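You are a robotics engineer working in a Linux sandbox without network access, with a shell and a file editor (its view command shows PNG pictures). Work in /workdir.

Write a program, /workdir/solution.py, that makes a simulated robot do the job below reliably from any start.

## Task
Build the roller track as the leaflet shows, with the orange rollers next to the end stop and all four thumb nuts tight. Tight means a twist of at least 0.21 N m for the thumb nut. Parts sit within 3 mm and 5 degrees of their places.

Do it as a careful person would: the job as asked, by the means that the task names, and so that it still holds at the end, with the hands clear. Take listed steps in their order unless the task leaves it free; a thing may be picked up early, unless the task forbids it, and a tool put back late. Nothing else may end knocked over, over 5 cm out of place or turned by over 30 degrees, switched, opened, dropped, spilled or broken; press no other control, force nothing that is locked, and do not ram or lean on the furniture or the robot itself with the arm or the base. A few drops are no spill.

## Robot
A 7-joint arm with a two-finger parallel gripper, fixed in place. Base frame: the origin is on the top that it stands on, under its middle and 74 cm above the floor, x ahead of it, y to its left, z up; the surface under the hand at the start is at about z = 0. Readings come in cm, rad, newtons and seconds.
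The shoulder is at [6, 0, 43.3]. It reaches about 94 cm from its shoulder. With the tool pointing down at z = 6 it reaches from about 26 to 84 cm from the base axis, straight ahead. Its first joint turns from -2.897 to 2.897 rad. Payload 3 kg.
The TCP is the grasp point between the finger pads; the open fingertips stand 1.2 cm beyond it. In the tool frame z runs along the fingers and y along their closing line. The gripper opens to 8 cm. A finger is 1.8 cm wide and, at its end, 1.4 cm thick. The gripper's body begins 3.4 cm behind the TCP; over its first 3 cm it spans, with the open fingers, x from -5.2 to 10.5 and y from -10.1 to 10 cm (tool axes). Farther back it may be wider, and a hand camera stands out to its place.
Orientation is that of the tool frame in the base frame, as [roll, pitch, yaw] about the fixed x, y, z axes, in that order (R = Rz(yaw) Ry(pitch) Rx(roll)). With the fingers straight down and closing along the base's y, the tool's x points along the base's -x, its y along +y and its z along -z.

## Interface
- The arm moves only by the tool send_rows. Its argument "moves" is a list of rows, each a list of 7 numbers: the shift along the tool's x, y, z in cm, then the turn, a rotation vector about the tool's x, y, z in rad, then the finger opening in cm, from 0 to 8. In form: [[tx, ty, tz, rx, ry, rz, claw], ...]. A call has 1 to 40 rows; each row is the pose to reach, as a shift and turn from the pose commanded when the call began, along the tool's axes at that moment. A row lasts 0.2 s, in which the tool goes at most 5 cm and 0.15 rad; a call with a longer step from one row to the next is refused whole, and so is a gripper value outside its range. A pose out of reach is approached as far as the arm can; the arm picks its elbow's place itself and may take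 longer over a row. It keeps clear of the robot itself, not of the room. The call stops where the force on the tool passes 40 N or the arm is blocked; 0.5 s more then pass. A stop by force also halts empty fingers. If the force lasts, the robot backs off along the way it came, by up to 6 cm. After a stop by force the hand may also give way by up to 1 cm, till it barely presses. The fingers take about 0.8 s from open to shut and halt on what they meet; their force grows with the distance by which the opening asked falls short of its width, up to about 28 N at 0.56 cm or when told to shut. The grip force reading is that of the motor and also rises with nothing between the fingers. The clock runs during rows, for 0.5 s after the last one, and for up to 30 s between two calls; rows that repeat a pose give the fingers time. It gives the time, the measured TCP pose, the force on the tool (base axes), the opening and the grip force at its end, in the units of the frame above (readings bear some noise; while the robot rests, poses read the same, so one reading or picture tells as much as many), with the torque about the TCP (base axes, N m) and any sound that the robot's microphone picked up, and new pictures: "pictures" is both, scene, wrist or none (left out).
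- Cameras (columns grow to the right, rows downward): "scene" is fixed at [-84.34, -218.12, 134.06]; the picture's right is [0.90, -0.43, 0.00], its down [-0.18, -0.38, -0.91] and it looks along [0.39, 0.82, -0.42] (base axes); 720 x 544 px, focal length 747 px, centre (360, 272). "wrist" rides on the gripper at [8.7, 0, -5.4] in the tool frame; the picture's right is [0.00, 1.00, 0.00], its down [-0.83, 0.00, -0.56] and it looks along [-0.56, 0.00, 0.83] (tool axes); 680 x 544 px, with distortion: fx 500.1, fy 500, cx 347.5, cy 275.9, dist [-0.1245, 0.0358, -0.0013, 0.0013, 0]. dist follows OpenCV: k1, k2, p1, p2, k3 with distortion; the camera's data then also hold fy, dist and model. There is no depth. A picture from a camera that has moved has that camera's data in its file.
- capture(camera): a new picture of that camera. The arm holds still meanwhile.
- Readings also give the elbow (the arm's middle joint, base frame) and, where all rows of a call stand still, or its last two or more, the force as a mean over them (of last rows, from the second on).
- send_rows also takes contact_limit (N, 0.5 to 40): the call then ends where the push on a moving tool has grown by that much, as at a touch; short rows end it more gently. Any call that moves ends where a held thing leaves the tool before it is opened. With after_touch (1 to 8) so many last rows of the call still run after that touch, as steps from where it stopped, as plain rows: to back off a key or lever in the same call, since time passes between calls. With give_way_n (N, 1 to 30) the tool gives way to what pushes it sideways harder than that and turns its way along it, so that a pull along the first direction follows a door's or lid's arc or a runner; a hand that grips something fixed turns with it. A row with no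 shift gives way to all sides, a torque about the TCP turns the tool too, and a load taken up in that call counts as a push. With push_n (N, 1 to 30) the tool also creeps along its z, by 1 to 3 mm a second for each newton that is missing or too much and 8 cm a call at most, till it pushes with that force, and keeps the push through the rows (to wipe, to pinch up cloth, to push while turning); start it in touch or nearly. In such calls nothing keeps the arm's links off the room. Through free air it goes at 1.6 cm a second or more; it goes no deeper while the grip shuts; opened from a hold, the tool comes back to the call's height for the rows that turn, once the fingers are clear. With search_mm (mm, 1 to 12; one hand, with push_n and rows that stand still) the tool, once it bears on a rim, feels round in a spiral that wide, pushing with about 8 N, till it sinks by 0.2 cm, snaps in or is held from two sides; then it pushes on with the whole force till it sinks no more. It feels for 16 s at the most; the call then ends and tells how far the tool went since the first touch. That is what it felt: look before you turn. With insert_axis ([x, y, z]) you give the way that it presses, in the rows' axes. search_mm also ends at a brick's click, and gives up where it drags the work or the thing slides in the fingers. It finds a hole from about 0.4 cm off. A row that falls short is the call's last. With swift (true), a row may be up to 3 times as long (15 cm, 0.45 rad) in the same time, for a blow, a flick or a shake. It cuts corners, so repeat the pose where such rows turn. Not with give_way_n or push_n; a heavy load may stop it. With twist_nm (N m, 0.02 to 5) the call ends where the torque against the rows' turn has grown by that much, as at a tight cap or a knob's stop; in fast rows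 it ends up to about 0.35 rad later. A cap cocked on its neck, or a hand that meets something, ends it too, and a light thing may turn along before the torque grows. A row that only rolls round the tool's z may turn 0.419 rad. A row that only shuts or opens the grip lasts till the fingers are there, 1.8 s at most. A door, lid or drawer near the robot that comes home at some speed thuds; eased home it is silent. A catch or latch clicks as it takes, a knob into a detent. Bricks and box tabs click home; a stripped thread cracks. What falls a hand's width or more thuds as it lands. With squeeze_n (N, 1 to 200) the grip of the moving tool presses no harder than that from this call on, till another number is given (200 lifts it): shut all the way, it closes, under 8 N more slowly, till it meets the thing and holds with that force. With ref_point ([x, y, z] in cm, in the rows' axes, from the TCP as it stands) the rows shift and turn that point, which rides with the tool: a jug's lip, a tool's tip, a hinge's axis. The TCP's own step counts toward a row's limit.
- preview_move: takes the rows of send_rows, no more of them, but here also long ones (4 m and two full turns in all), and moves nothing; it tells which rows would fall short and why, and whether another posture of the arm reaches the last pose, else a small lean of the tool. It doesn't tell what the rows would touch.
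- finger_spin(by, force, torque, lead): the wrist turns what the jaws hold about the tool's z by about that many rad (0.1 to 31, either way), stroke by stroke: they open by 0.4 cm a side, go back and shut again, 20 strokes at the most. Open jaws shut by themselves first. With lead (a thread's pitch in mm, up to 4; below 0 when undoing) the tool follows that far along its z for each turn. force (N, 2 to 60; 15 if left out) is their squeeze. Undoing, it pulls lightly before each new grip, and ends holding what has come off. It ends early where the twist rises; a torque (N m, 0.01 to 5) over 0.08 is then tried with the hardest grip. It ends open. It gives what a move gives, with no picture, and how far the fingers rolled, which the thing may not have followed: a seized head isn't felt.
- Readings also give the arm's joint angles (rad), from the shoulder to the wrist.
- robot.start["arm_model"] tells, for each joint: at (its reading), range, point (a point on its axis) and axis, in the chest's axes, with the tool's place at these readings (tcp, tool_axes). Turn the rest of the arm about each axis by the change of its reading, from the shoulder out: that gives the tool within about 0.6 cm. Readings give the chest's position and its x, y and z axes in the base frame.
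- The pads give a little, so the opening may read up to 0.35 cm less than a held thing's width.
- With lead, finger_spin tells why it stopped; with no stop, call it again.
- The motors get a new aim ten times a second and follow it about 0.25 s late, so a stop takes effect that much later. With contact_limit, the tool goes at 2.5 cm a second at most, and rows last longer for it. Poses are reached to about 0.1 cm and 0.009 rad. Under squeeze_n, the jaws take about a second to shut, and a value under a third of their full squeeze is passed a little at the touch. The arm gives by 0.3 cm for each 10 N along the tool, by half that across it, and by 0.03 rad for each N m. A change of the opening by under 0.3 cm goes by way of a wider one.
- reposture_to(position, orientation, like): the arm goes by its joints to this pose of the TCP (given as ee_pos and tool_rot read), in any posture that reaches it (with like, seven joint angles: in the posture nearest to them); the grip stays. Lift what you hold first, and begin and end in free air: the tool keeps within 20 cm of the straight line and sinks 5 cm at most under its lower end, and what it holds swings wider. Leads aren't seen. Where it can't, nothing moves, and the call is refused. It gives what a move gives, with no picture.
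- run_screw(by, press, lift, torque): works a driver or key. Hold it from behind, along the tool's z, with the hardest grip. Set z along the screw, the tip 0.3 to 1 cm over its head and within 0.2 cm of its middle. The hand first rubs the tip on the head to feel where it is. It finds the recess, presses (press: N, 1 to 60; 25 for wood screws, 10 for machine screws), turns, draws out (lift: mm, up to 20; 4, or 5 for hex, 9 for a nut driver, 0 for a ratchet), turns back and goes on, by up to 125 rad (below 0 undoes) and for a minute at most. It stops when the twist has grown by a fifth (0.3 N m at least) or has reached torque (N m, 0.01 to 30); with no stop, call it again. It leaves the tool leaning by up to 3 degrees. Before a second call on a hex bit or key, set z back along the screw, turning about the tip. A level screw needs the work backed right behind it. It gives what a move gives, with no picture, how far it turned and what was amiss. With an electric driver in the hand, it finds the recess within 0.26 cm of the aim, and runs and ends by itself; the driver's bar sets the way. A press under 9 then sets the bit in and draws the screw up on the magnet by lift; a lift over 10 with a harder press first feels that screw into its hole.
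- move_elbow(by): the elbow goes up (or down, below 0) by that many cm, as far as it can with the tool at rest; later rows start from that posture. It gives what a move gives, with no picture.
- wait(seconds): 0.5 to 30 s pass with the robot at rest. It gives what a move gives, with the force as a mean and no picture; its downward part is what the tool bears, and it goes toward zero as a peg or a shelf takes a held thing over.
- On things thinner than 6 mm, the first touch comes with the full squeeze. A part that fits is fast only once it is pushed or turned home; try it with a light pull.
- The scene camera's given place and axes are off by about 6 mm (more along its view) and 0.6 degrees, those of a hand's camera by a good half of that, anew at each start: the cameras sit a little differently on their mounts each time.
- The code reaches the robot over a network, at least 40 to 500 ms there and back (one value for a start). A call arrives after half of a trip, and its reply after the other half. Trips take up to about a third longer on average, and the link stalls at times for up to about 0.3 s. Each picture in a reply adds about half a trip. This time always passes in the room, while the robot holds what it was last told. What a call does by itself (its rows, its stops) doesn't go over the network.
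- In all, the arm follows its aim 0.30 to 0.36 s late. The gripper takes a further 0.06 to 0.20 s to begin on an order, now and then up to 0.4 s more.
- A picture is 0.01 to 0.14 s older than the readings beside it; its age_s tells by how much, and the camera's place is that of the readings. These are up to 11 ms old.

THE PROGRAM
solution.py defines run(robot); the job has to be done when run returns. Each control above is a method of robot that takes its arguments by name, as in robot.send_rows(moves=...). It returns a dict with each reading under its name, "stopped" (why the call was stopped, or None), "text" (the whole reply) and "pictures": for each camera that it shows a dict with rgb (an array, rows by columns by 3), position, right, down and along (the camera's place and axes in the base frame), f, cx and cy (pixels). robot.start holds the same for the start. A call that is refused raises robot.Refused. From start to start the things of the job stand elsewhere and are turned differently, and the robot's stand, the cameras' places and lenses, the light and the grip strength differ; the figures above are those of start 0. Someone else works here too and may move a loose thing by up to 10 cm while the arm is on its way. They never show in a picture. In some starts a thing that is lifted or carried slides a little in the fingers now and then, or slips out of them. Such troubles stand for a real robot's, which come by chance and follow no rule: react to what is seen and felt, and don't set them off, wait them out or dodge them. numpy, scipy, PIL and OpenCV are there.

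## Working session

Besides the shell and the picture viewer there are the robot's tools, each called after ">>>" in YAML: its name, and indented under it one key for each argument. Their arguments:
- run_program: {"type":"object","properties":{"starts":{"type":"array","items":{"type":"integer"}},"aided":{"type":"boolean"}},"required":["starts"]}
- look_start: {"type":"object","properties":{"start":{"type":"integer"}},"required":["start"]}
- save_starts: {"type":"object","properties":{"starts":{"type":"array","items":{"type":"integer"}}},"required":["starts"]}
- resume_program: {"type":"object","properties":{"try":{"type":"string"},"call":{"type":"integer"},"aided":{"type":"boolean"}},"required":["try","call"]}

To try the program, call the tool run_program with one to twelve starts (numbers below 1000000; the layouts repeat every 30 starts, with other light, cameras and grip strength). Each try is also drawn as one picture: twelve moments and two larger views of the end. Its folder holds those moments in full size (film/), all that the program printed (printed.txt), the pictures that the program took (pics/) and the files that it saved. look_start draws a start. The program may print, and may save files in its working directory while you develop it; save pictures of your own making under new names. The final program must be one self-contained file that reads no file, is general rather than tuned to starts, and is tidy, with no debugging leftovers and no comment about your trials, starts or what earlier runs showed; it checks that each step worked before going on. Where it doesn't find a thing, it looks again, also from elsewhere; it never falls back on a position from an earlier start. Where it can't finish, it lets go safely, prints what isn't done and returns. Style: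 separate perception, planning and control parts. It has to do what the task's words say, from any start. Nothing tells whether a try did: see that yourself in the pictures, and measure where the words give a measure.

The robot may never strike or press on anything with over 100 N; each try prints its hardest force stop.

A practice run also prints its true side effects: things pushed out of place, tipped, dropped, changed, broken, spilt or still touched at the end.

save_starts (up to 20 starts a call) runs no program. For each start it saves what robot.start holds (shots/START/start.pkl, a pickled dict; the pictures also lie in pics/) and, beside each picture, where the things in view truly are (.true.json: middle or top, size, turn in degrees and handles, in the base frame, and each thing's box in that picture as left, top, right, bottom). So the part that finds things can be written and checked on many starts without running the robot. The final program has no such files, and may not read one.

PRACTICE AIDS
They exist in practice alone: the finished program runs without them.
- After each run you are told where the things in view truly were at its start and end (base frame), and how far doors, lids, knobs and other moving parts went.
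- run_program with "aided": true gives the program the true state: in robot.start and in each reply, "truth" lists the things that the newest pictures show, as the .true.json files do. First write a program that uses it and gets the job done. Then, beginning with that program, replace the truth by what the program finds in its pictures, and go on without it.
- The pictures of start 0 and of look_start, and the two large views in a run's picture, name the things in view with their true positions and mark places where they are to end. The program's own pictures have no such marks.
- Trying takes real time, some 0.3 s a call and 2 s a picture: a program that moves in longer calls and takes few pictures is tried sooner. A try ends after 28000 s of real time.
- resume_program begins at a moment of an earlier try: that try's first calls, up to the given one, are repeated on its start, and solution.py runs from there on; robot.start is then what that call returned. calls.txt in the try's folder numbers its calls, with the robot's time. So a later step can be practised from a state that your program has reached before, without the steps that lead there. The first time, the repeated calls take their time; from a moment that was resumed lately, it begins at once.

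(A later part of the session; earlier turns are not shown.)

```bash
cd /workdir && cat src/40_plan.py
```

```text
# =============================================================================
# Planning: views, grips and pushes
# =============================================================================

CAMERA_PITCH = 0.598
LEAFLET_BACK, LEAFLET_TRAVEL = 13.7, 4.3
FIRST_TURN, LONGEST_STROKE = 2.5, 5.1


def aimed(turned, target, range_, mount):
    """The tool pose, turned like this, that has a target in the middle of the picture."""
    camera = turned @ mount
    return shift(*(target - range_ * camera[:3, 2] - camera[:3, 3])) @ turned


def viewpoints(target, range_, mount, base, yaws=(np.pi, 0.0, np.pi / 2, -np.pi / 2)):
    """Tool poses that put a target in the middle of the picture, the steepest views first."""
    outward = np.subtract(target, base[:3, 3]) * [1, 1, 0]
    axis = np.cross(outward / np.linalg.norm(outward), UP)
    for slant, yaw in itertools.product((0.0, 0.25, 0.5, -0.25), yaws):
        yield aimed(turn(*(slant * axis)) @ pointing_down(0, 0, 0, yaw) @ turn(y=CAMERA_PITCH), target, range_, mount)


@dataclass
class Grip:
    """The tool's pose on a part, the opening on the way there, and how little it is liked."""
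    pose: np.ndarray
    opening: float
    cost: float


def grip_on(thing, offset, height, yaw, pitch=0.0, roll=0.0):
    return thing.pose @ pointing_down(offset, 0, height, yaw) @ turn(y=pitch) @ turn(x=roll)


def roller_grips(roller):
    """Beside a close neighbour the opening is narrow, and the hand higher, aside or aslant."""
    return [Grip(grip_on(roller, 0, 0, yaw, roll=roll) @ shift(0, aside, -height), opening,
                 3 * abs(roll) + height + 2 * (height > 0.8) + 0.1 * (opening < 4))
            for yaw in (np.pi, 0) for roll in (0, -0.12, 0.12, -0.25, 0.25, -0.4, 0.4, -0.55, 0.55)
            for height in (0.1, 0.35, 0.7, 1.0, 1.25)
            for opening, aside in ((4.6, 0), (3.1, 0), (3.1, -0.1), (3.1, 0.1))]


def stop_grips(stop):
    return [Grip(grip_on(stop, 1.5 * np.cos(yaw), height, yaw), 2.6, height) for yaw in (np.pi, 0) for height in (1.1, 2.0)]


def bar_grips(bar):
    """The grip is off the middle, with the nearer hole in the camera's sight; the cost is the risk of sagging."""
    return [Grip(grip_on(bar, offset * np.cos(yaw), height, yaw, roll=roll), opening,
                 0.1 * offset * (0.6 * height + 5 * abs(roll)) + 0.2 * (4.2 - opening))
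            for offset in (10, 11.5, 13) for height in (0.7, 1.0, 1.25) for yaw in (np.pi, 0)
            for roll in (0, -0.07, 0.07, -0.13, 0.13) for opening in (4.2, 3.0)]


def nut_grips(nut):
    """The pads take the nut between them, with the fingertips just above its lower face."""
    grips = []
    for yaw, pitch, height in itertools.product(np.radians(np.arange(0, 360, 15)),
                                                (0, -0.25, 0.25, -0.5, 0.5, -0.8, 0.8), (-0.5, -0.1)):
        tips = 0.5 * np.cos(pitch) + 0.9 * abs(np.sin(pitch))
        pose = grip_on(nut, 0, height + tips, yaw, pitch) @ shift(z=0.5 - FINGERTIP)
        grips += [Grip(pose, opening, 3 * abs(pitch) + height + 0.2 * (5 - opening)) for opening in (5.0, 3.5)]
    return grips


def fallen_nut_grips(nut):
    """The more the hand leans, the further it can turn the nut over."""
    grips = []
    for yaw, pitch in itertools.product(np.arange(8) * np.pi / 4 if nut.kind is NUT_ON_HEAD else (0, np.pi), (-0.5, 0.8, 0)):
        tips = 0.5 * np.cos(pitch) + 0.9 * abs(np.sin(pitch))
        pose = grip_on(nut, 0.25 * (nut.kind is NUT_ON_EDGE), max(tips - nut.kind.height / 2 + 0.25, -0.1), yaw, pitch)
        grips += [Grip(pose @ shift(z=0.5 - FINGERTIP), opening, 0.2 * (5 - opening) + (not pitch)) for opening in (5.0, 3.5)]
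    return grips


def flat_stop_grips(stop):
    """The fingertips go down to the table on both sides of the plate."""
    return [Grip(grip_on(stop, offset * np.cos(yaw), -0.15, yaw, pitch) @ shift(0.9 * np.sign(pitch), 0, -FINGERTIP),
                 8.0, 0.1 * abs(offset) - pitch) for offset in (0, 2) for yaw in (np.pi, 0) for pitch in (0, -0.25)]


def upended_stop_grips(stop):
    """The hand comes in aslant over a long edge."""
    return [Grip(grip_on(stop, -2.2 * np.cos(yaw), height, yaw, pitch), 2.6, 0.1 * height + abs(pitch - 1.1))
            for yaw in (np.pi, 0) for pitch in (0.8, 1.0, 1.2, 1.4) for height in (3.0, 5.0, 6.9)]


GRIPS = {STEEL_ROLLER: roller_grips, ORANGE_ROLLER: roller_grips, STOP: stop_grips, BAR: bar_grips, NUT: nut_grips,
         NUT_ASLANT: fallen_nut_grips, NUT_ON_EDGE: fallen_nut_grips, NUT_ON_HEAD: fallen_nut_grips,
         FLAT_STOP: flat_stop_grips, UPENDED_STOP: upended_stop_grips}


def release_opening(kind):
    return min(kind.width + (0.45 if kind in ROLLERS else 0.9), 8.0)


def trial_goals(seat, goal):
    """Where to aim a part in turn while it catches; the stop is tried further and further to its two sides."""
    if seat.kind.upright is STOP:
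        thin = goal[:3, seat.kind.solids[0][0][:3, 1].argmax()]
        return [shift(*(offset * thin)) @ goal for offset in (0, 0, 0.12, -0.12, 0.25, -0.25, 0.4, -0.4)]
    return [shift(*offset) @ goal for offset in ((0, 0), (0, 0), (0.13, 0), (-0.13, 0), (0, 0.12), (0, -0.12))]


def way_in(seat, goal, tool):
    """The poses of a part from just above its seat to a little below it."""
    top, bottom = raised(goal, seat.entry + 0.5), raised(goal, -0.3)
    poses = [top, *straight_path(top, bottom, 0.13)]
    if seat.kind is STOP and seat.built_in:
        # One corner goes in first, well clear of the slot's end; that end then guides the other corner in.
        corner = shift(-STOP_SIZE[0] / 2, 0, -STOP.height / 2)
        top, *corners = [goal @ corner @ shift(inward, 0, seat.entry - depth) @ turn(y=-tilt) @ inverse(corner)
                         for inward, depth, tilt in ((0.45, -0.7, 0.12), (0.45, 0.9, 0.12), (0.0, 0.9, 0.12),
                                                     (-0.08, 0.9, 0.06), (-0.11, 1.0, 0.0), (0.0, 1.5, 0.0))]
        poses = [top, *along(top, [*corners, bottom], 0.13)]
    if seat.kind is BAR and seat.built_in:
        # The bar sways about the stud next to the hand, so that its other hole finds its stud too.
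        stud = min((goal @ shift(side * STUD_ALONG) for side in (-1, 1)), key=lambda pose: distance(pose, tool))
        poses[4:20] = [stud @ turn(z=0.008 * np.sin(k * np.pi / 4)) @ inverse(stud) @ pose
                       for k, pose in enumerate(poses[4:20], 1)]
    return poses


@dataclass
class Transfer:
    """How a part gets from where it lies to a seat."""
    thing: Thing
    grip: Grip
    approach: Route
    lift: list
    seat: Seat


@dataclass
class Drag:
    """How a part is drawn over the table by the tips of the shut fingers."""
    thing: Thing
    approach: Route
    touch: np.ndarray
    end: np.ndarray


class Planner:
    """Plans from the arm's present posture, on the bench as it is known."""

    def __init__(self, kinematics, bench, joints, pose):
        self.kinematics, self.bench, self.joints, self.pose = kinematics, bench, joints, pose

    def router(self, solids, without=None):
        return Router(self.kinematics, Space(self.bench.obstacles(without)), solids, self.bench.out_of_reach)

    def route(self, goal, solids, then=()):
        return self.router(solids).route(self.joints, self.pose, goal, then)

    def grips(self, thing, margin=TIGHT, standing_for=None):
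        """The grips on a part that touch nothing else, the best first."""
        space, result = Space(self.bench.obstacles(standing_for or thing)), []
        grips = GRIPS[thing.kind](thing)
        for opening in {grip.opening for grip in grips}:
            chosen = [grip for grip in grips if grip.opening == opening]
            poses = [grip.pose for grip in chosen]
            fits = Space(thing.solids).room(poses, PALM) > TIGHT
            rooms = np.minimum(space.room(poses, PALM), space.room([raised(pose, 0.3) for pose in poses], fingers(opening)))
            fits &= space.room(poses, fingers(opening)) > TIGHT
            for grip, room in zip(itertools.compress(chosen, fits), rooms[fits]):
                if room > margin:
                    grip.cost += max(0.0, 0.6 - room) + 0.03 * np.linalg.norm(step_between(self.pose, grip.pose)[3:])
                    result.append(grip)
        return sorted(result, key=lambda grip: grip.cost)

    def has_room(self, seat, tool, without=None, margin=-0.15):
        """Whether the hand can go down to this pose, and open, with a part for a seat."""
        if seat.built_in and tool[2, 2] > (-0.99 if seat.kind is NUT else -0.95):
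            return False
        poses = [raised(tool, rise) for rise in (0.1, 1, 2, 3, 4)]
        return Space(self.bench.obstacles(without)).room(poses, hand(release_opening(seat.kind))).min() > margin

    def goals(self, seat, held, without=None, margin=0.25):
        """The poses of a held part on its seat that leave room for the hand and that the arm reaches."""
        poses = [seat.pose @ turn(z=2 * np.pi * k / seat.kind.symmetry) for k in range(seat.kind.symmetry)]
        for pose in sorted(poses, key=lambda pose: np.linalg.norm(step_between(self.pose, pose @ inverse(held))[3:])):
            tool = pose @ inverse(held)
            if self.has_room(seat, tool, without, margin) and self.kinematics.postures(tool, self.joints):
                yield pose

    def carry(self, seat, goal, held, joints, start, without=None):
        """The route of a held part to just above its seat."""
        tool = goal @ inverse(held)
        above = raised(tool, seat.entry + 0.9)
        then = [tool, tool @ turn(z=FIRST_TURN)] if seat.kind is NUT and seat.built_in else [tool]
        solids = hand(seat.kind.width) + placed(held, seat.kind.solids)
        return self.router(solids, without).route(joints, start, above, then)

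    def transfer(self, things, seats):
        """The best way to bring one of the parts to one of the seats, or None."""
        options = sorted(((thing, grip) for thing in things for grip in self.grips(thing)), key=lambda pair: pair[1].cost)
        effort = 0
        for thing, grip in options:
            held = in_hand(grip.pose, thing.pose)
            targets = list(itertools.islice(((seat, goal) for seat in seats for goal in self.goals(seat, held, thing)), 6))
            if not targets or not self.kinematics.postures(grip.pose, self.joints):
                continue
            lift = self._lift(thing, grip, held)
            for approach, joints in self._approaches(grip.pose, hand(grip.opening), lift, thing) if lift else []:
                for seat, goal in targets:
                    if self.carry(seat, goal, held, joints, lift[-1], thing):
                        return Transfer(thing, grip, approach, lift, seat)
                    effort += 4
            effort += bool(lift)
            if effort > 100:
                break
        return None

    def _lift(self, thing, grip, held):
        """Corners that take a part up and, where something is above it, out from under that."""
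        router = self.router(hand(thing.kind.width) + placed(held, thing.kind.solids), thing)
        free = raised(grip.pose, 3.2 if thing.kind.upright is STOP else 1.2)
        outward = self.kinematics.base[:3, 0]
        for aside in [NOTHING, -4 * grip.pose[:3, 2], *(amount * outward for amount in (2, 4, 7))]:
            corners = [shift(*aside) @ free, shift(*(aside + 7 * UP)) @ free]
            if router.can_leave(free, corners):
                return [free, corners[0], raised(corners[0], 2.0)]
        return None

    def _approaches(self, touch, solids, then, thing):
        """Routes to a pose to look from before the hand goes down, each with the posture at the end of then."""
        router = self.router(solids)
        for rise in (8.0, 5.5):
            hover = touch @ shift(z=-rise)
            if self.router(solids, thing).clear(hover, [touch], TIGHT):
                for route in router.routes(self.joints, self.pose, hover, [touch, *then]):
                    yield route, router.follow(route.joints, hover, [touch, *then])

    def _can_be_taken(self, thing, standing_for, seats):
        """Whether a part that lay like this would have a comfortable grip."""
        for grip in self.grips(thing, 0.35, standing_for)[:12]:
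            held = in_hand(grip.pose, thing.pose)
            if (any(True for seat in seats for _ in self.goals(seat, held, standing_for))
                    and all(self.kinematics.postures(grip.pose @ shift(z=-rise), self.joints) for rise in (0, 5.5))):
                return True
        return False

    def _parking(self, nut):
        """Free places on the table, past the ends of the bars, where a nut is easy to take."""
        poses = [level(x, side * y, 0.0) for x in (-14, -17, -20) for side in (-1, 1) for y in range(26, 50, 3)]
        rooms = Space(self.bench.obstacles(nut)).room(poses, [box((0, 0, 4), (2, 2, 0))])
        others = Space(self.bench.parts(nut) + self.bench.fixtures).room(poses, [box((0, 0, 0.8), (5, 5, 1), 0.5)])
        reaches = np.linalg.norm([pose[:2, 3] - apply(self.kinematics.base, self.kinematics.points[0])[:2] for pose in poses], axis=1)
        free = itertools.compress(poses, (rooms > 2.9) & (others > 1.5) & (reaches > 36) & (reaches < 68))
        return [Seat("parking place", nut.kind, raised(pose, LOOKS[nut.kind].usual_height), 0.3, built_in=False)
                for pose in sorted(free, key=lambda pose: distance(pose, nut.pose))[:4]]

    def righting(self, thing):
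        """Places on which a fallen part stands a quarter turn nearer to upright: on the table, or in its holder."""
        if thing.kind.upright is NUT:
            height, angle = {NUT_ON_HEAD: (1.45, 1.3), NUT_ON_EDGE: (0.95, 1.3), NUT_ASLANT: (0.8, 0.7)}[thing.kind]
            poses = [level(*seat.pose[:2, 3], height, yaw) @ turn(y=-angle)
                     for seat in self._parking(thing)[::3] for yaw in np.arange(8) * np.pi / 4]
            return [Seat("parking place", thing.kind, pose, 0.3, built_in=False) for pose in poses]
        if STOP not in self.bench.delivered:
            return []
        holder = self.bench.delivered[STOP].pose
        if thing.kind is FLAT_STOP:
            holder = raised(holder, (UPENDED_STOP.height - STOP.height) / 2) @ turn(z=np.pi / 2)
        return [Seat("stop's holder", thing.kind, holder @ turn(z=yaw) @ turn(y=-np.pi / 2), 2.5, built_in=False)
                for yaw in (0, np.pi)]

    def next_step(self, things, seat):
        """The transfer of one of the parts to a seat or, failing that, a step that leads to one; or None."""
        upright = [thing for thing in things if thing.kind is seat.kind]
        steps = [(self.transfer, [thing for thing in upright if in_frame(thing.place) or is_askew(thing)], [seat]),
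                 (self.transfer, upright, [seat]), (self.rescue, upright, [seat])]
        for thing in (thing for thing in things if thing.kind.fallen_from):
            steps += [(plan, [thing], self.righting(thing)) for plan in (self.transfer, self.rescue)]
        return next(filter(None, (plan(things, seats) for plan, things, seats in steps)), None)

    def rescue(self, things, seats=()):
        """A way to get one of the parts out of an awkward place: a nut is parked; else the part is dragged."""
        for nut in (thing for thing in things if thing.kind.upright is NUT):
            parking = self._parking(nut)
            transfer = self.transfer([nut], parking)
            if transfer:
                return transfer
            seats = [*seats, *parking[:1]]
        return self._drag([thing for thing in things if thing.kind in (NUT, NUT_ON_HEAD, BAR, FLAT_STOP)], seats)

    def _drag(self, things, seats):
        """The shortest drag after which one of the parts can be taken, or None."""
        steps = [np.array([x, y, 0.0]) for x in (0, -1, 1, -2, 2, -3, 3, -4.5, 4.5, -6, 6, 8) for y in range(-18, 19, 3) if x or y]
        for step, thing in itertools.product(sorted(steps, key=np.linalg.norm), things):
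            moved = Thing(thing.kind, level(*(thing.place + step)[:2], LOOKS[thing.kind].usual_height, heading(thing.pose)))
            way = [thing.pose, *straight_path(thing.pose, shift(*step) @ thing.pose), moved.pose]
            rooms = Space(self.bench.obstacles(thing)).room([raised(pose, 0.35) for pose in way], thing.kind.solids)
            if rooms.min() >= min(rooms[0] - 0.02, 0.3) and self._can_be_taken(moved, thing, seats):
                drag = self._press(thing, step)
                if drag:
                    return drag
        return None

    def _press(self, thing, step):
        """Where and how the fingertips can press on a part for the whole of a drag."""
        offsets = [offset for offset in (0, -4, 4, -7, 7, -11, 11, -14, 14, -18, 18) if abs(offset) < thing.kind.outline[:, 0].max()]
        options = []
        for offset, yaw, pitch in itertools.product(offsets, np.arange(8) * np.pi / 4, (0, -0.3, 0.3, -0.55, 0.55)):
            edge_of_tips = shift(0.9 * np.sign(pitch), 0, -FINGERTIP)
            touch = grip_on(thing, offset, thing.kind.height / 2, yaw, pitch) @ edge_of_tips
            options.append((0.05 * abs(offset) + 2 * abs(pitch), touch))
        poses = np.array([touch for _, touch in options])
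        space = Space(self.bench.obstacles(thing))
        rooms = np.min([space.room(shift(*(share * step)) @ poses, hand(0.0)) for share in np.linspace(0, 1, 6)], 0)
        rooms = np.minimum(rooms, Space(thing.solids).room(poses, PALM))
        for _, touch in sorted(itertools.compress(options, rooms > 0.4), key=lambda option: option[0])[:30]:
            end = shift(*step) @ touch
            for approach, _ in self._approaches(touch, hand(0.0), [end, end @ shift(z=-4)], thing):
                return Drag(thing, approach, touch, end)
        return None

    def leaflet_push(self):
        """Tool poses before and after a push with both fingertips that leaves room for the hand on the far rail."""
        leaflet = self.bench.leaflet
        skew = abs(np.sin(heading(leaflet.pose)))
        leeway = self.bench.leaflet_home[0] + LEAFLET_TRAVEL - leaflet.place[0]
        if leaflet.place[0] - STUD_ALONG * skew > LEAFLET_BACK - 0.4 or leeway < 0.5:
            return None
        height = 7.2
        touch = (level(leaflet.place[0] + height * LEAFLET_RUN / LEAFLET_HEIGHT, leaflet.place[1], height)
                 @ pointing_down(0, 0, 0, np.pi) @ turn(y=-0.35) @ shift(0.9, 0, -FINGERTIP))
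        travel = np.clip(LEAFLET_BACK + 0.3 - leaflet.place[0], 0.5, leeway)
        return shift(x=-1.5) @ touch, shift(x=travel) @ touch

    def stroke(self, nut, most):
        """How far the tool can roll about a nut, up to the given angle in its direction."""
        router, joints, angle = self.router(hand(release_opening(NUT)), nut), self.joints, 0.0
        while abs(angle) < abs(most):
            here, angle = self.pose @ turn(z=angle), angle + np.copysign(0.3, most)
            there = self.pose @ turn(z=angle)
            joints = router.follow(joints, here, [there]) if router.clear(here, [there], TIGHT) else None
            if joints is None or self.kinematics.slack(joints) < min(0.15, self.kinematics.slack(self.joints) - 0.03):
                return angle - np.copysign(0.3, most)
        return angle
```

```bash
cd /workdir && cat src/50_arm.py src/55_scout.py
```

```text
# =============================================================================
# Control: moving the arm
# =============================================================================

class Slipped(Trouble):
    """The held part has left the fingers."""


class OutOfReach(Trouble):
    def __init__(self, pose):
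        super().__init__("the arm does not reach a pose")
        self.pose = pose


def pose_of(reply):
    pose = shift(*reply["ee_pos"])
    pose[:3, :3] = Rotation.from_euler("xyz", reply["tool_rot"]).as_matrix()
    return pose


def eased_path(first, second, stride, swing):
    """Poses along a straight way that begins and ends at half speed."""
    step = step_between(first, second)
    count = int(np.ceil(max(np.linalg.norm(step[:3]) / stride, np.linalg.norm(step[3:]) / swing, 1)))
    return [first @ nudge(step * min(k + 0.5, count) / count) for k in range(count + 1)]


class Arm:
    """The robot's controls in track coordinates. Every call checks that a held part is still there."""
    MOST_ROWS = 40

    def __init__(self, robot, calibration):
        self.robot, self.calibration, self.state = robot, calibration, robot.start
        self.mount = inverse(pose_of(self.state)) @ camera_pose(self.state["pictures"]["wrist"])
        self.kinematics = Kinematics(robot.start)
        self.opening, self.load = 8.0, None
        self._command = pose_of(self.state)

    @property
    def base(self):
        return self.calibration.base @ shift(*self.calibration.tool_offset)

    @property
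    def pose(self):
        return self.base @ pose_of(self.state)

    @property
    def aim(self):
        """The pose that the robot's rows count from: what it was last told, corrected by the readings."""
        return self.base @ self._command

    @property
    def joints(self):
        return np.array(self.state["joint angles"])

    @property
    def gap(self):
        return self.state["finger_gap"]

    @property
    def twist(self):
        """The torque with which the tool turns something about its own z axis."""
        return -float(np.dot(self.state["torque"], pose_of(self.state)[:3, 2]))

    def _call(self, control, aim, **arguments):
        """Runs a control that should end at the aim, and tells whether it was stopped."""
        try:
            self.state = control(**arguments)
        except self.robot.Refused as refusal:
            raise OutOfReach(aim) from refusal
        stopped = bool(self.state["stopped"])
        lag = step_between(aim, self.pose)
        followed = not stopped and "push_n" not in arguments and is_small(lag, 0.3, 0.03)
        self._command = inverse(self.base) @ aim @ nudge(lag * (0.5 if followed else 1.0))
        if self.load and (self.gap < 0.6 * self.load.width - 0.1 or "left the tool" in self.state["text"]):
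            kind, self.load = self.load, None
            raise Slipped(f"the {kind.name} slipped out of the fingers")
        return stopped

    def _send(self, steps, **options):
        rows = [[*map(float, step), float(self.opening)] for step in steps]
        return self._call(self.robot.send_rows, self.aim @ nudge(steps[-1]), moves=rows, **options)

    def through(self, poses, **options):
        """Moves through poses that lie a row apart, and tells whether that was stopped."""
        for first in range(0, len(poses), self.MOST_ROWS):
            if self._send([step_between(self.aim, pose) for pose in poses[first:first + self.MOST_ROWS]], **options):
                return True
        return False

    def move(self, goal):
        """Goes straight to a pose through free air."""
        if is_small(step_between(self.aim, goal), 0.02, 0.002):
            return
        pace = 0.7 if self.load else 1.0
        stopped = self.through(eased_path(self.aim, goal, 3.5 * pace, 0.13 * pace))
        if stopped or not is_small(step_between(self.pose, goal), 0.8, 0.05):
            raise OutOfReach(goal)

    def swing(self, goal, posture, splits=3):
        """Goes by the joints to a posture; where the robot finds no way there, in two halves."""
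        told = inverse(self.base) @ goal
        try:
            stopped = self._call(self.robot.reposture_to, goal, position=told[:3, 3].tolist(), like=posture.tolist(),
                                 orientation=Rotation.from_matrix(told[:3, :3]).as_euler("xyz").tolist())
        except OutOfReach:
            if not splits:
                raise
            middle = (self.joints + posture) / 2
            self.swing(self.kinematics.forward(middle[None])[0][0], middle, splits - 1)
            self.swing(goal, posture, splits - 1)
        else:
            if stopped:
                raise OutOfReach(goal)

    def travel(self, route, opening=None):
        """Takes a route; an empty hand ends with the given opening, and is no wider on the way."""
        if not self.load:
            self.open_to(min(opening, self.opening))
        for leg in route.legs:
            if leg.posture is None:
                self.move(leg.pose)
            else:
                self.swing(leg.pose, leg.posture)
        if not self.load:
            self.open_to(opening)

    def settle(self, goal):
        """Goes to a pose, and takes out what the readings show of an error."""
        self.move(goal)
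        for _ in range(3):
            if is_small(step_between(self.pose, goal), 0.09, 0.006):
                return
            self.through([goal])
        if not is_small(step_between(self.pose, goal), 0.3, 0.025):
            raise OutOfReach(goal)

    def retreat(self, length):
        """Draws the tool back along its own axis, as far as that goes."""
        if length > 0:
            self.through(eased_path(self.aim, self.aim @ shift(z=-length), 2.0, 0.1))

    def creep(self, poses, limit):
        """Goes slowly through some poses, and tells whether a touch ended that."""
        return self.through(poses, contact_limit=limit)

    def press(self, force):
        """Goes down in small steps until the tool bears with this force, and tells whether it does."""
        for _ in range(8):
            if self.state["force"][2] > force:
                return True
            self.through([raised(self.aim, -0.1)])
        return False

    def rub(self, corners, push, stride):
        """Moves through some corners while the tool keeps pushing along its z axis."""
        return self.through(along(self.aim, corners, stride), push_n=push)

    def feel_for_hole(self):
        return self._send([np.zeros(6)] * 5, push_n=8.0, search_mm=4.0)

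    def roll(self, angle, pace=0.32, lead=0.0, **options):
        """Turns about the tool's z axis, going forward by the lead for each whole turn."""
        angles = np.linspace(0, angle, int(np.ceil(abs(angle) / pace)) + 1)[1:]
        return self._send([np.array([0, 0, lead * share / (2 * np.pi), 0, 0, share]) for share in angles], **options)

    def rest(self):
        self._call(self.robot.wait, self.aim, seconds=0.5)

    def open_to(self, opening):
        self.load = None
        for _ in range(2):
            if abs(opening - self.opening) > 0.01 or abs(opening - self.gap) > 0.3:
                self.opening = opening
                self._send([np.zeros(6)])

    def grip(self, kind, squeeze=200.0):
        """Shuts the fingers, and tells whether they hold something as wide as this kind of part."""
        self.opening = 0.0
        self._send([np.zeros(6)] * 2, squeeze_n=squeeze)
        self.load = kind if -0.4 < self.gap - kind.width < 0.3 else None
        return self.load is not None

    def look(self):
        picture = self.robot.capture(camera="wrist")["pictures"]["wrist"]
        return View(picture, pose_of(self.state), self.gap, self.calibration)


# =============================================================================
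# Control: getting about and looking round
# =============================================================================

OVERVIEW = [(-6, -42), (-6, -21), (-6, 0), (-6, 21), (-6, 42), (-22, 42)]
CLOSER_VIEW = [*[(2, y) for y in range(-45, 50, 15)], *[(-17, y) for y in range(45, -50, -15)],
               (-32, -40), (-32, 35), (-32, 52), (-12, 56)]


class Scout:
    """Takes the camera round, and keeps the bench up to date with what it shows."""

    def __init__(self, arm, bench):
        self.arm, self.bench = arm, bench

    def planner(self):
        arm = self.arm
        arm.kinematics.base = arm.base
        return Planner(arm.kinematics, self.bench, arm.joints, arm.aim)

    def travel(self, plan, opening=None):
        """Takes the route that plan(planner) gives, or a new one where the arm falls short; tells whether it arrived."""
        for _ in range(4):
            route = plan(self.planner())
            if route is None:
                break
            try:
                self.arm.travel(route, opening)
                return True
            except OutOfReach as trouble:
                self.bench.out_of_reach.append(trouble.pose)
        return False

    def go(self, goal, opening, then=()):
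        """Brings the empty hand to a pose, and tells whether it arrived."""
        return self.travel(lambda planner: planner.route(goal, hand(opening), then), opening)

    def look_from(self, poses):
        """A list with the view from the first of the poses that can be reached; else an empty one."""
        return [self.arm.look()] if any(self.go(pose, 8.0) for pose in poses) else []

    def look_at(self, places, range_):
        return [view for place in places
                for view in self.look_from(viewpoints(np.r_[place, 0][:3], range_, self.arm.mount, self.arm.base))]

    def survey(self):
        """Finds the frame, and then everything round it."""
        self._find_frame()
        views = self.look_at(OVERVIEW, 46)
        frame = fit(FRAME, np.eye(4), views, (1, 1, 0, 0, 0, 0.03), 14)
        self.bench.calibration.base = inverse(frame.pose) @ self.bench.calibration.base
        self.bench.ends = table_ends(views)
        self.find_leaflet()
        self.bench.surveyed = True
        for end, yaw in itertools.product((1, -1), np.pi * np.array([0.5, 1.0, 1.5, 0.0])):
            views += self.look_from([pointing_down(0, end * 17.5, 14, yaw)])
        if calibrate(views) < 0.5:
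            raise Trouble("the frame does not look as it should")
        self.bench.seats = seats_in_order(slot_end(views))
        self.find_leaflet()
        self.bench.leaflet_home = self.bench.leaflet.place
        for kind in PARTS:
            for thing in distinct(self._finds([kind], views))[:self.bench.missing(kind)]:
                self.bench.add(thing)
        self.search()

    def _find_frame(self):
        self.arm.retreat(42 - self.arm.aim[2, 3])
        views = []
        for place in ((38, 0), (32, -28), (32, 28), (52, 0), (10, -42), (10, 42)):
            views += self.look_at([place], 60)
            frame = spot_frame(views) if views else None
            if frame is not None:
                self.bench.calibration.base = inverse(frame)
                self.bench.out_of_reach.clear()
                return
        raise Trouble("the blue frame is nowhere to be seen")

    def find_leaflet(self):
        views = []
        for y, range_, slant in ((0, 42, 0.2), (0, 52, 0.35), (-12, 42, 0.2), (12, 42, 0.2)):
            pose = aimed(pointing_down(0, 0, 0, np.pi) @ turn(y=slant), np.array([14, y, 8]), range_, self.arm.mount)
            views += self.look_from([pose])
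            leaflet = find_leaflet(views, FRAME.solids) if views else None
            if leaflet:
                self.bench.leaflet = leaflet
                return
        raise Trouble("the leaflet is nowhere to be seen")

    def _finds(self, kinds, views, askew=False):
        """The plausible new parts that the views show."""
        bench = self.bench
        finds = [thing for kind in kinds for thing in find(kind, views, bench.blockers(), askew)]
        if kinds[0] in ROLLERS:
            rollers = [thing for thing in (*bench.loose, *bench.built.values()) if thing.kind in ROLLERS]
            finds += find_on_rollers(kinds[0], rollers, views, bench.blockers())
        return list(filter(bench.is_plausible, finds))

    def _bears_out(self, thing):
        """Whether a look from closer by shows a doubtful part too."""
        found = refit(thing, self.look_at([thing.place], 24), self.bench.blockers(), extra_leeway=ASKEW / 2)
        if found is None or found.support < 0.7:
            self.bench.mistaken.append(thing)
        return thing not in self.bench.mistaken

    def _note(self, part, views):
        """Adds the missing parts of a kind that the views show, in whatever way they lie."""
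        bench, found = self.bench, []
        for askew in (False, True):
            if sum(map(is_certain, found)) < bench.missing(part):
                found = distinct(found + self._finds([kind for kind in LOOKS if kind.upright is part], views, askew))
        for thing in found[:bench.missing(part) + 2]:
            if bench.missing(part) and (is_certain(thing) or self._bears_out(thing)):
                bench.add(thing)

    def search(self, near=None):
        """Looks for the missing parts: first round a place, then all over the table."""
        rounds = [(OVERVIEW, 50), (CLOSER_VIEW, 33)]
        if near is not None:
            rounds = [([near[:2] + step for step in ((0, 0), (0, -9), (0, 9))], 38), *rounds]
        for places, range_ in rounds:
            if any(map(self.bench.missing, PARTS)):
                views = self.look_at(places, range_)
                for part in PARTS if views else ():
                    self._note(part, views)
        if any(map(self.bench.missing, PARTS)):
            self.bench.mistaken.clear()

    def look_again(self, thing):
        """Corrects a part's pose, and which way up a nut lies, by a new picture; tells whether it was there."""
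        views, blockers = [self.arm.look()], self.bench.blockers(thing)
        kinds = (NUT, NUT_ON_HEAD) if thing.kind in (NUT, NUT_ON_HEAD) else (thing.kind,)
        fits = [refit(Thing(kind, thing.pose), views, blockers, extra_leeway=ASKEW / 2 * is_askew(thing)) for kind in kinds]
        for found in distinct(filter(None, fits))[:1]:
            thing.kind, thing.pose = found.kind, found.pose
        return any(fits)

    def look_at_held(self, kind, held):
        """A part's pose in the tool's axes, as a new picture shows it; or None."""
        for _ in range(2):
            found = find_held(kind, held, self.arm.look(), self.bench.blockers())
            if found is not None:
                return found
            self.arm.rest()
        return None

    def confirms(self, seat, views):
        """Whether the part on a seat is seen to sit as it should, in these views or else from elsewhere."""
        thing = self.bench.built[seat]
        for range_ in (None, 26, 34):
            views = self.look_at([thing.place], range_) if range_ else views
            found = refit(thing, views, self.bench.blockers(thing), extra_leeway=ASKEW / 2)
            if found and seat.holds(found.pose):
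                return True
        return False

    def inspect(self):
        """Looks over what has been built, and returns the seats whose parts do not sit as they should."""
        views = self.look_at([(0, y, RAIL_TOP) for y in (-15, 0, 15)], 30) if self.bench.built else []
        return [seat for seat in self.bench.built if not self.confirms(seat, views)]
```

```bash
cd /workdir && cat src/60_job.py; cat dev/mk.sh dev/wrap.py
```

```text
# =============================================================================
# Control: handling the parts
# =============================================================================

TIGHT_TWIST = 0.28  # N m; above the 0.21 that is asked for by more than the readings' noise
TIGHTENING_STEP = 0.09
TURNING_HEIGHT = RAIL_TOP + BAR.height + FINGERTIP + 0.35


class Lost(Trouble):
    """A part is not where it was thought to be."""

    def __init__(self, thing):
        super().__init__(f"the {thing.kind.name} is not where it was")
        self.thing = thing


class Hands:
    """Takes, sets down, drags and turns single parts."""

    def __init__(self, arm, scout, bench):
        self.arm, self.scout, self.bench = arm, scout, bench
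        self.held, self.origin = np.eye(4), None

    @property
    def part(self):
        """The pose of the held part."""
        return self.arm.pose @ self.held

    def _correction(self, thing):
        """How a part lies now against how it was thought to, by a look from close by."""
        kind, before = thing.kind, thing.pose
        if not self.scout.look_again(thing):
            raise Lost(thing)
        if thing.kind is not kind or not is_small(step_between(before, thing.pose), 0.7, 0.06):
            raise Trouble(f"the {thing.kind.name} has moved")
        return thing.pose @ inverse(before)

    def _look_at_held(self, seat):
        """Corrects the held part's pose; only a part that is to be built in must be seen."""
        found = self.scout.look_at_held(self.arm.load, self.held)
        if found is None and seat.built_in:
            raise Trouble(f"the {seat.kind.name} has slid too far in the fingers")
        self.held = self.held if found is None else found

    def take(self, transfer):
        arm, thing = self.arm, transfer.thing
        arm.travel(transfer.approach, transfer.grip.opening)
        correction = self._correction(thing)
        grip = correction @ transfer.grip.pose
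        above = grip @ shift(z=-min(FINGERTIP + thing.kind.height / 2 + 0.4, 5.5))
        if not arm.creep(straight_path(arm.aim, above, 0.5), 8.0):
            arm.settle(above)
            arm.creep(straight_path(arm.aim, grip, 0.35), 8.0)
        if distance(arm.pose, grip) > 0.4:
            raise OutOfReach(transfer.grip.pose)
        if not arm.grip(thing.kind):
            arm.open_to(transfer.grip.opening)
            raise Lost(thing)
        self.held = in_hand(arm.pose, thing.pose)
        self.origin = Seat("place it came from", thing.kind, self.part, transfer.lift[0][2, 3] - grip[2, 3], False)
        self.bench.loose.remove(thing)
        for corner in transfer.lift:
            arm.move(correction @ corner)
        self._look_at_held(transfer.seat)

    def carry(self, seat):
        """Brings the held part to just above a seat, and returns the pose that it is to have there; or None."""
        for goal in itertools.islice(self.scout.planner().goals(seat, self.held, margin=-0.15), 6):
            if self.scout.travel(lambda planner: planner.carry(seat, goal, self.held, planner.joints, planner.pose)):
                return goal
        return None

    def _lower(self, poses):
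        """Takes the held part slowly through some poses until it bears, and tells whether it is about down."""
        tools = [pose @ inverse(self.held) for pose in poses]
        self.arm.settle(tools[0])
        self.arm.creep(tools[1:], 6.0)
        return self.part[2, 3] < poses[-1][2, 3] + 0.55

    def _ease_in(self, seat, goal):
        """Eases a part that has caught to and fro under a light push, and lowers it further if it then sinks."""
        arm = self.arm
        arm.rub([shift(*(0.18 * side * goal[:3, axis])) @ arm.aim for axis in (1, 0) for side in (-1, 1, 0)], 3.5, 0.08)
        if self.part[2, 3] < goal[2, 3] + seat.entry - 0.5:
            bottom = level(*self.part[:2, 3], goal[2, 3] - 0.3, heading(goal))
            arm.creep(straight_path(arm.aim, bottom @ inverse(self.held), 0.13), 6.0)

    def insert(self, seat, goal):
        """Lowers the held part onto its seat; where it catches, it is lifted and tried afresh."""
        arm = self.arm
        for trial in trial_goals(seat, goal):
            self._look_at_held(seat)
            if not self.scout.planner().has_room(seat, goal @ inverse(self.held), margin=-0.3):
                raise Trouble(f"the {seat.kind.name} has slid too far in the fingers")
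            is_down = self._lower(way_in(seat, trial, arm.aim))
            if not is_down and seat.built_in and seat.kind is not STOP:
                self._ease_in(seat, goal)
            self._look_at_held(seat)
            if seat.holds(self.part, 2.5 if seat.kind is STOP else 1.0):
                return
            tilt = abs(self.part[2, 0] - goal[2, 0])
            arm.move(raised(arm.aim, goal[2, 3] + seat.entry + 0.9 - self.part[2, 3] + 8 * tilt))
        raise Trouble(f"the {seat.kind.name} does not go onto its seat")

    def bring(self, transfer):
        """Takes a part and sets it on a seat, where it is still held."""
        seat = transfer.seat
        self.take(transfer)
        goal = self.carry(seat)
        if goal is None:
            raise OutOfReach(transfer.grip.pose)
        if seat.kind is NUT and seat.built_in:
            self.start_nut(seat, goal)
        else:
            self.insert(seat, goal)
        self.origin = None
        return Thing(seat.kind, goal)

    def let_go(self):
        arm = self.arm
        arm.open_to(release_opening(arm.load) if arm.load else max(arm.opening, min(arm.gap + 0.5, 8.0)))
        arm.retreat(min(6.0, 20.0 - arm.aim[2, 3]))

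    def _put_back(self):
        self.arm.move(raised(self.arm.aim, 2.0))
        goal = self.carry(self.origin)
        if goal is not None:
            self.insert(self.origin, goal)
            self.origin = None

    def free(self):
        """Puts a carried part back where it came from or, failing that, down where it is; then draws back."""
        arm = self.arm
        with suppress(Trouble):
            if arm.load and self.origin:
                self._put_back()
        with suppress(Trouble):
            if arm.load and self.origin:
                arm.creep(straight_path(arm.aim, raised(arm.aim, FINGERTIP - arm.aim[2, 3]), 0.3), 4.0)
        self.let_go()

    def start_nut(self, seat, goal):
        """Sets the held nut on its stud and turns it, until a light pull shows that the thread has taken."""
        arm, on_stud = self.arm, goal[2, 3] + seat.entry - 0.22
        for _ in range(4):
            self._look_at_held(seat)
            self._lower(straight_path(raised(goal, seat.entry + 0.5), raised(goal, 0.1), 0.08))
            if self.part[2, 3] > on_stud:
                arm.feel_for_hole()
            if self.part[2, 3] < on_stud:
                axis = shift(*self.part[:3, 3])
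                arm.through([axis @ turn(z=-angle) @ inverse(axis) @ arm.aim
                             for angle in np.linspace(0, FIRST_TURN, 19)[1:]], push_n=3.0)
                if arm.creep(straight_path(arm.aim, raised(arm.aim, 0.6), 0.06), 7.0):
                    return
            arm.move(raised(goal, seat.entry + 1.0) @ inverse(self.held))
        raise Trouble("the thumb nut does not go onto its stud")

    def _regrip_nut(self, seat, nut):
        """Turns the open hand back as far as it can go and grips the nut; returns how far it can then turn."""
        arm = self.arm
        arm.open_to(release_opening(NUT))
        arm.move(pointing_down(*seat.pose[:2, 3], TURNING_HEIGHT, heading(arm.aim)))
        back = self.scout.planner().stroke(nut, -LONGEST_STROKE)
        if back:
            arm.roll(back)
        arm.settle(pointing_down(*seat.pose[:2, 3], TURNING_HEIGHT, heading(arm.aim)))
        if not arm.grip(NUT, 28.0):
            raise Trouble("the thumb nut is not on its stud")
        stroke = self.scout.planner().stroke(nut, LONGEST_STROKE)
        if stroke < 0.5:
            raise Trouble("the hand has no room to turn the thumb nut")
        return stroke

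    def tighten_nut(self, seat, nut):
        """Runs a nut down in long strokes and, once it is snug, in small steps until the twist is enough."""
        arm, turned, snug = self.arm, 0.0, False
        if not arm.load:
            poses = [pointing_down(*nut.place[:2], TURNING_HEIGHT, yaw) for yaw in np.pi * np.array([1.0, 0.5, 1.5, 0.0])]
            if not any(self.scout.go(raised(pose, 3.0), release_opening(NUT), [pose]) for pose in poses):
                raise Trouble("the hand cannot get at the thumb nut")
        while turned < 2.5 * 2 * np.pi * seat.entry / THREAD_PITCH:
            stroke = self._regrip_nut(seat, nut)
            turned += stroke
            if not snug:
                snug = arm.roll(stroke, 0.25, THREAD_PITCH, twist_nm=0.2) or arm.twist > 0.12
                continue
            twists = [0.0]
            for _ in range(min(20, int(stroke / TIGHTENING_STEP))):
                arm.roll(TIGHTENING_STEP)
                twists.append(arm.twist)
                if min(twists[-2:]) > TIGHT_TWIST or twists[-1] > TIGHT_TWIST + 0.07:
                    return
            snug = max(twists[-8:]) > 0.12
        raise Trouble("the thumb nut does not get tight")

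    def drag(self, drag):
        """Draws a part over the table, and returns the place where it should be then."""
        arm, thing = self.arm, drag.thing
        arm.travel(drag.approach, 0.0)
        correction = self._correction(thing)
        touch, step = correction @ drag.touch, drag.end[:3, 3] - drag.touch[:3, 3]
        try:
            arm.settle(touch @ shift(z=-0.7))
        except OutOfReach as trouble:
            raise OutOfReach(drag.touch) from trouble
        if not (arm.creep(straight_path(arm.aim, touch @ shift(z=0.6), 0.12), 5.0) and arm.press(7.0)):
            raise Lost(thing)
        if arm.creep(straight_path(arm.aim, shift(*step) @ arm.aim, 0.3), 20.0):
            self.bench.out_of_reach.append(drag.touch)
        self.bench.loose.remove(thing)
        arm.retreat(4.0)
        return thing.place + step

    def push_leaflet(self):
        """Slides the leaflet back a little, where it leaves no room for the hand over the far rail."""
        for limit in (15.0, 20.0, 25.0):
            push = self.scout.planner().leaflet_push()
            if push is None:
                break
            if not self.scout.go(push[0], 8.0, push[1:]):
                raise OutOfReach(push[0])
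            stopped = self.arm.creep(straight_path(*push, 0.25), limit)
            self.arm.move(push[0])
            self.scout.find_leaflet()
            if not stopped:
                break
        self.bench.leaflet_pushed = True


# =============================================================================
# The job
# =============================================================================

TRIES = 12  # for each seat


class Job:
    def __init__(self, robot):
        self.bench = Bench(Calibration())
        self.arm = Arm(robot, self.bench.calibration)
        self.scout = Scout(self.arm, self.bench)
        self.hands = Hands(self.arm, self.scout, self.bench)

    def build(self):
        """Fills the seats in their order, and looks over the work before it is covered and at the end."""
        self.scout.survey()
        tries = dict.fromkeys(self.bench.seats, TRIES)
        for kinds in ((*ROLLERS, STOP), PARTS):
            while seats := [seat for seat in self.bench.open_seats() if seat.kind in kinds]:
                seat = seats[0]
                if not self.bench.of_kind(seat.kind):
                    self.scout.search()
                if not self.bench.of_kind(seat.kind):
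                    raise Trouble(f"no {seat.kind.name} is to be seen")
                if not tries[seat]:
                    raise Trouble(f"the {seat.name} could not be fitted")
                tries[seat] -= 1
                self._try(seat)
                if seats[-1] in self.bench.built:
                    self._reopen(self.scout.inspect())

    def _try(self, seat):
        """Takes one step towards filling a seat, and sets things right after trouble."""
        try:
            self._advance(seat)
        except Trouble as trouble:
            print(f"Trouble with the {seat.name}: {trouble}.")
            if isinstance(trouble, OutOfReach):
                self.bench.out_of_reach.append(trouble.pose)
            if isinstance(trouble, Lost):
                self.bench.loose.remove(trouble.thing)
                self.bench.mistaken.append(trouble.thing)
            self.hands.free()
            self.scout.search(trouble.thing.place if isinstance(trouble, Lost) else self.hands.part[:3, 3])
            if isinstance(trouble, Slipped):
                self._reopen(self.scout.inspect())

    def _reopen(self, seats):
        """Takes parts that do not sit right for loose ones again, and looks how they lie."""
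        for seat in seats:
            print(f"The {seat.name} does not sit right.")
            del self.bench.built[seat]
        for seat in seats:
            self.scout.search(seat.pose[:3, 3])

    def _advance(self, seat):
        """Does the next thing that a seat needs: fits a part, or first brings one to where it can be taken."""
        bench, hands, planner = self.bench, self.hands, self.scout.planner()
        things = bench.of_kind(seat.kind)
        if seat.kind is BAR and not bench.leaflet_pushed:
            return hands.push_leaflet()
        for thing in filter(seat.has_caught, things):
            return self._finish(seat, thing)
        buried = [nut for nut in bench.of_kind(NUT) if seat.kind in ROLLERS and in_frame(nut.place)]
        step = planner.rescue(buried) or planner.next_step(things, seat)
        if step is None:
            bench.out_of_reach.clear()
            raise Trouble(f"the hand cannot get at any {seat.kind.name}")
        if isinstance(step, Drag):
            return self.scout.search(hands.drag(step))
        thing = hands.bring(step)
        if step.seat is seat:
            bench.add(thing)
            return self._finish(seat, thing)
        hands.let_go()
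        return self.scout.search(thing.place)

    def _finish(self, seat, thing):
        """Tightens a part on its seat if it is a nut, lets go of it and checks how it sits."""
        if seat.kind is NUT:
            self.hands.tighten_nut(seat, thing)
        self.hands.let_go()
        self.bench.loose.remove(thing)
        self.bench.built[seat] = thing
        self.bench.out_of_reach.clear()
        if not self.scout.confirms(seat, [self.arm.look()]):
            self._reopen([seat])


def run(robot):
    job = Job(robot)
    try:
        job.build()
    except Trouble as trouble:
        undone = ", ".join(seat.name for seat in job.bench.open_seats()) or "the whole track"
        print(f"Stopped, as {trouble}. Not done: {undone}.")
    else:
        print("The roller track is built.")
#!/bin/sh
cd /workdir
cat src/*.py > solution.py
[ "$1" = final ] || cat dev/wrap.py $1 >> solution.py
python -c "import ast;ast.parse(open('solution.py').read())" && python -m pyflakes solution.py 2>/dev/null | head


# ---- development wrapper (not part of the final program) ----
import pickle, traceback, time as _time
_LOG = []; _run = run; _OUT = open('trace.txt', 'w'); _J = {}
def _say(*a):
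    arm = _J['job'].arm
    _OUT.write('[%4.0f c%d] ' % (arm.state['t'], _J['calls']) + ' '.join(str(x) for x in a) + '\n'); _OUT.flush()
_print = print
def print(*a):
    _say('PRINT', *a)
    if a[0].startswith('Stopped'): _print(a[0][:120])
def _r(v, n=2): return np.round(np.asarray(v, float), n).tolist()
_KN = {NUT_ASLANT: 'slant nut', NUT_ON_EDGE: 'edge nut', NUT_ON_HEAD: 'head nut', FLAT_STOP: 'flat stop', UPENDED_STOP: 'upended stop'}
_N = lambda k: _KN.get(k, k.name)
def _ser(t): return None if t is None else (_N(t.kind), t.pose.copy(), t.support)
def _snap(tag, **kw):
    j = _J['job']; b = j.bench; c = b.calibration
    _LOG.append(dict(tag=tag, t=j.arm.state['t'], call=_J['calls'], pics=_J['pics'], cal=(c.base.copy(), c.camera.copy(), c.tool_offset.copy(), c.cast.copy()),
                     loose=[_ser(t) for t in b.loose], built={s.name: _ser(t) for s, t in b.built.items()}, leaflet=_ser(b.leaflet), fixtures=list(b.fixtures), delivered=[_ser(t) for t in b.delivered.values()], ends=b.ends,
                     joints=j.arm.joints, aim=j.arm.aim, pose=j.arm.pose, held=j.hands.held, **kw))
class _Spy:
    def __init__(s, robot): s._r = robot; s.start = robot.start; s.Refused = robot.Refused
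    def __getattr__(s, name):
        f = getattr(s._r, name)
        def g(**kw):
            _J['calls'] += 1
            try: o = f(**kw)
            except s.Refused as e:
                _say('  REFUSED', name, str(e)[:300], _r(_J['job'].arm.joints), _r(kw.get('like', 0))); _snap('refused', kw=kw); raise
            if name == 'capture':
                _J['pics'] += 1; _J['truth'] = o.get('truth')
                arm = _J['job'].arm
                _LOG.append(dict(tag='pic', n=_J['pics'], call=_J['calls'], reading=pose_of(arm.state), gap=arm.gap, truth=o.get('truth'), meta={k: v for k, v in o['pictures'][kw['camera']].items() if k != 'rgb'}))
            else:
                _LOG.append(dict(tag='call', name=name, call=_J['calls'], kw={k: (v[-1:] + [len(v)] if k == 'moves' else v) for k, v in kw.items()}, o={k: v for k, v in o.items() if k not in ('pictures', 'truth')}))
                if o['stopped'] and not any(k in kw for k in ('contact_limit', 'twist_nm', 'push_n')): _say('  STOP', name, o['stopped'])
                if 'thud' in o['text'] or 'crack' in o['text']: _say('  SOUND', o['text'][-200:])
            return o
        return g
def _true(kind, place):
    T = _J.get('truth')
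    if not T: return ''
    key = {'steel roller': 'steel', 'orange roller': 'brake', 'end stop': 'stop', 'guide bar': 'bar', 'thumb nut': 'nut', 'leaflet': 'leaflet'}[kind.name]
    c = [(apply(_J['job'].arm.base, t['centre']), t.get('tilt', 0)) for t in T if key in t['name']]
    if not c: return ' (no truth)'
    p, tilt = min(c, key=lambda p: np.linalg.norm(p[0] - place))
    return ' err %s' % _r(place - p) + (' TILT %d' % tilt if tilt > 4 and kind not in ROLLERS else '')
def _wrap(cls, name, before=None, after=None):
    f = getattr(cls, name)
    def g(self, *a, **k):
        if before: before(self, *a, **k)
        try: r = f(self, *a, **k)
        except Trouble as e:
            if not getattr(e, 'said', 0): e.said = 1; _say('  !!', name, type(e).__name__, e); _snap('trouble', what=str(e))
            raise
        if after: after(self, r, *a, **k)
        return r
    setattr(cls, name, g)
_D = lambda t: '%s %s y%.2f s%.2f' % (_N(t.kind)[:7], _r(t.place), heading(t.pose), t.support) + (' tilt %s' % _r(t.pose[2, :2]) if t.pose[2, 2] < .999 else '')
_wrap(Scout, 'survey', after=lambda s, r: (_snap('survey'), _say('survey', [_D(t) for t in s.bench.loose], 'ends', _r(s.bench.ends), 'cam', _r(step_between(np.eye(4), s.bench.calibration.camera), 3))))
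_wrap(Scout, 'find_leaflet', after=lambda s, r: _say('leaflet', _D(s.bench.leaflet)))
_wrap(Scout, 'search', before=lambda s, *a: any(map(s.bench.missing, PARTS)) and (_snap('search'), _say('search', [k.name for k in PARTS if s.bench.missing(k)], a and _r(a[0]))))
_wrap(Bench, 'add', after=lambda s, r, t: _say('  add', _D(t), _true(t.kind, t.place) if len(s.built) or _J.get('dropped') else ''))
_wrap(Job, '_advance', before=lambda s, seat: (_snap('advance', seat=seat.name), _say('ADVANCE', seat.name)))
_wrap(Hands, 'take', before=lambda s, t: _say(' take', _D(t.thing), 'grip', _r(step_between(t.thing.pose @ turn(x=np.pi), t.grip.pose)), t.grip.opening, '->', t.seat.name))
_wrap(Hands, 'drag', before=lambda s, d: _say(' drag', _D(d.thing), _r(d.touch[:3, 3]), _r(d.end[:3, 3] - d.touch[:3, 3])))
_wrap(Arm, 'grip', after=lambda s, r, k, *a: (k is not NUT or s.pose[2, 3] < 7 or not r) and _say('  grip', r, s.gap, s.state['finger_force'], _r(s.pose[:3, 3])))
_wrap(Arm, 'creep', after=lambda s, r, g, *a: _say('  creep', r, 'left', _r(g[-1][:3, 3] - s.pose[:3, 3]), 'F', s.state['force'], 'T', s.state['torque']))
_wrap(Arm, 'press', after=lambda s, r, *a: _say('  press', r, s.state['force']))
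_wrap(Arm, 'rub', after=lambda s, r, *a: _say('  rub', r, _r(s.pose[:3, 3]), 'F', s.state['force']))
_wrap(Arm, 'feel_for_hole', after=lambda s, r: _say('  hole', r, _r((s.pose @ _J['job'].hands.held)[:3, 3]), 'F', s.state['force'], s.state['stopped']))
_wrap(Arm, 'roll', after=lambda s, r, a, *b, **k: a > 0 and _say('  roll %.2f' % a, r, 'z %.2f' % s.pose[2, 3], 'tw %.2f' % s.twist, 'F', s.state['force'], 'q7 %.2f' % s.joints[6]))
_wrap(Arm, 'swing', after=lambda s, r, g, q, *a: np.abs(q - s.joints).max() > .2 and _say('  swing off by', _r(q - s.joints)))
_wrap(Arm, 'move', after=lambda s, r, g: distance(s.pose, g) > .4 and _say('  move off by', _r(step_between(g, s.pose))))
for _n in ('insert', 'carry', 'start_nut', 'tighten_nut', 'push_leaflet', 'bring'): _wrap(Hands, _n)
_wrap(Arm, 'settle', after=lambda s, r, g: distance(s.pose, g) > .12 and _say('  settle off by', _r(step_between(g, s.pose), 3)))
_wrap(Hands, 'carry', after=lambda s, r, seat: r is None and (_snap('trouble', what='no clear way'), _say('  !! no clear way')))
_wrap(Arm, 'travel', before=lambda s, r, *a: any(l.posture is not None for l in r.legs) and _say('  steer', ''.join('-' if l.posture is None else 's' for l in r.legs), _r(s.joints, 1), _r(r.joints, 1)))
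_wrap(Hands, '_put_back', before=lambda s: _say(' PUT BACK'))
_wrap(Scout, 'inspect', after=lambda s, r: _say('INSPECT', [x.name for x in r]))
_wrap(Hands, 'let_go', before=lambda s: _say('  let go at', _r(s.part[:3, 3])))
def _confirms(self, seat, views, _f=Scout.confirms):
    _J['fits'] = []; _snap('confirm', seat=seat.name); r = _f(self, seat, views); fits = _J['fits']
    if len(views) == 1 or len(fits) > 1 or not r:
        _say('  confirm', seat.name, r, 'p%d' % _J['pics'], [(_r(step_between(self.bench.built[seat].pose, f.pose)), round(f.support, 2)) for f in fits], _true(seat.kind, seat.pose[:3, 3]))
    return r
Scout.confirms = _confirms
_refit, _find_held = refit, find_held
def _look_again(self, thing, *a, _f=Scout.look_again):
    before = thing.pose; _snap('again', thing=_ser(thing)); r = _f(self, thing, *a)
    _say('  again', r, 'p%d' % _J['pics'], 'd', _r(step_between(before, thing.pose)[[0, 1, 2, 4, 5]], 2), 's%.2f' % _J.get('sup', 0), _true(thing.kind, thing.place)); return r
Scout.look_again = _look_again
def _best_fit(*a, _f=best_fit, **k):
    r = _f(*a, **k); _J['sup'] = r.support; _J.setdefault('fits', []).append(r); return r
best_fit = _best_fit
def _held(self, kind, held, _f=Scout.look_at_held):
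    _snap('held', kind=_N(kind), before=held); r = _f(self, kind, held)
    if r is None: _say('  held NOT SEEN p%d' % _J['pics']); return r
    _say('  held', 'p%d' % _J['pics'], 'd', _r(step_between(held, r)[[0, 1, 2, 4]], 3), _true(kind, (self.arm.pose @ r)[:3, 3])); return r
Scout.look_at_held = _held
_init = Job.__init__
def _job_init(self, robot): _J['job'] = self; _init(self, robot)
Job.__init__ = _job_init
def run(robot):
    _J.update(calls=0, pics=0); t0 = _time.time()
    try: _run(_Spy(robot))
    except BaseException: _OUT.write(traceback.format_exc()); _print(traceback.format_exc()[-200:])
    finally:
        j = _J['job']; _snap('end'); _OUT.flush()
        _print('built %d, t %.0f, real %.0f, cpu %.0f' % (len(j.bench.built), j.arm.state['t'], _time.time() - t0, _time.process_time()))
        pickle.dump(dict(log=_LOG, start={k: v for k, v in robot.start.items() if k not in ('pictures',)}), open('log.pkl', 'wb'))
```

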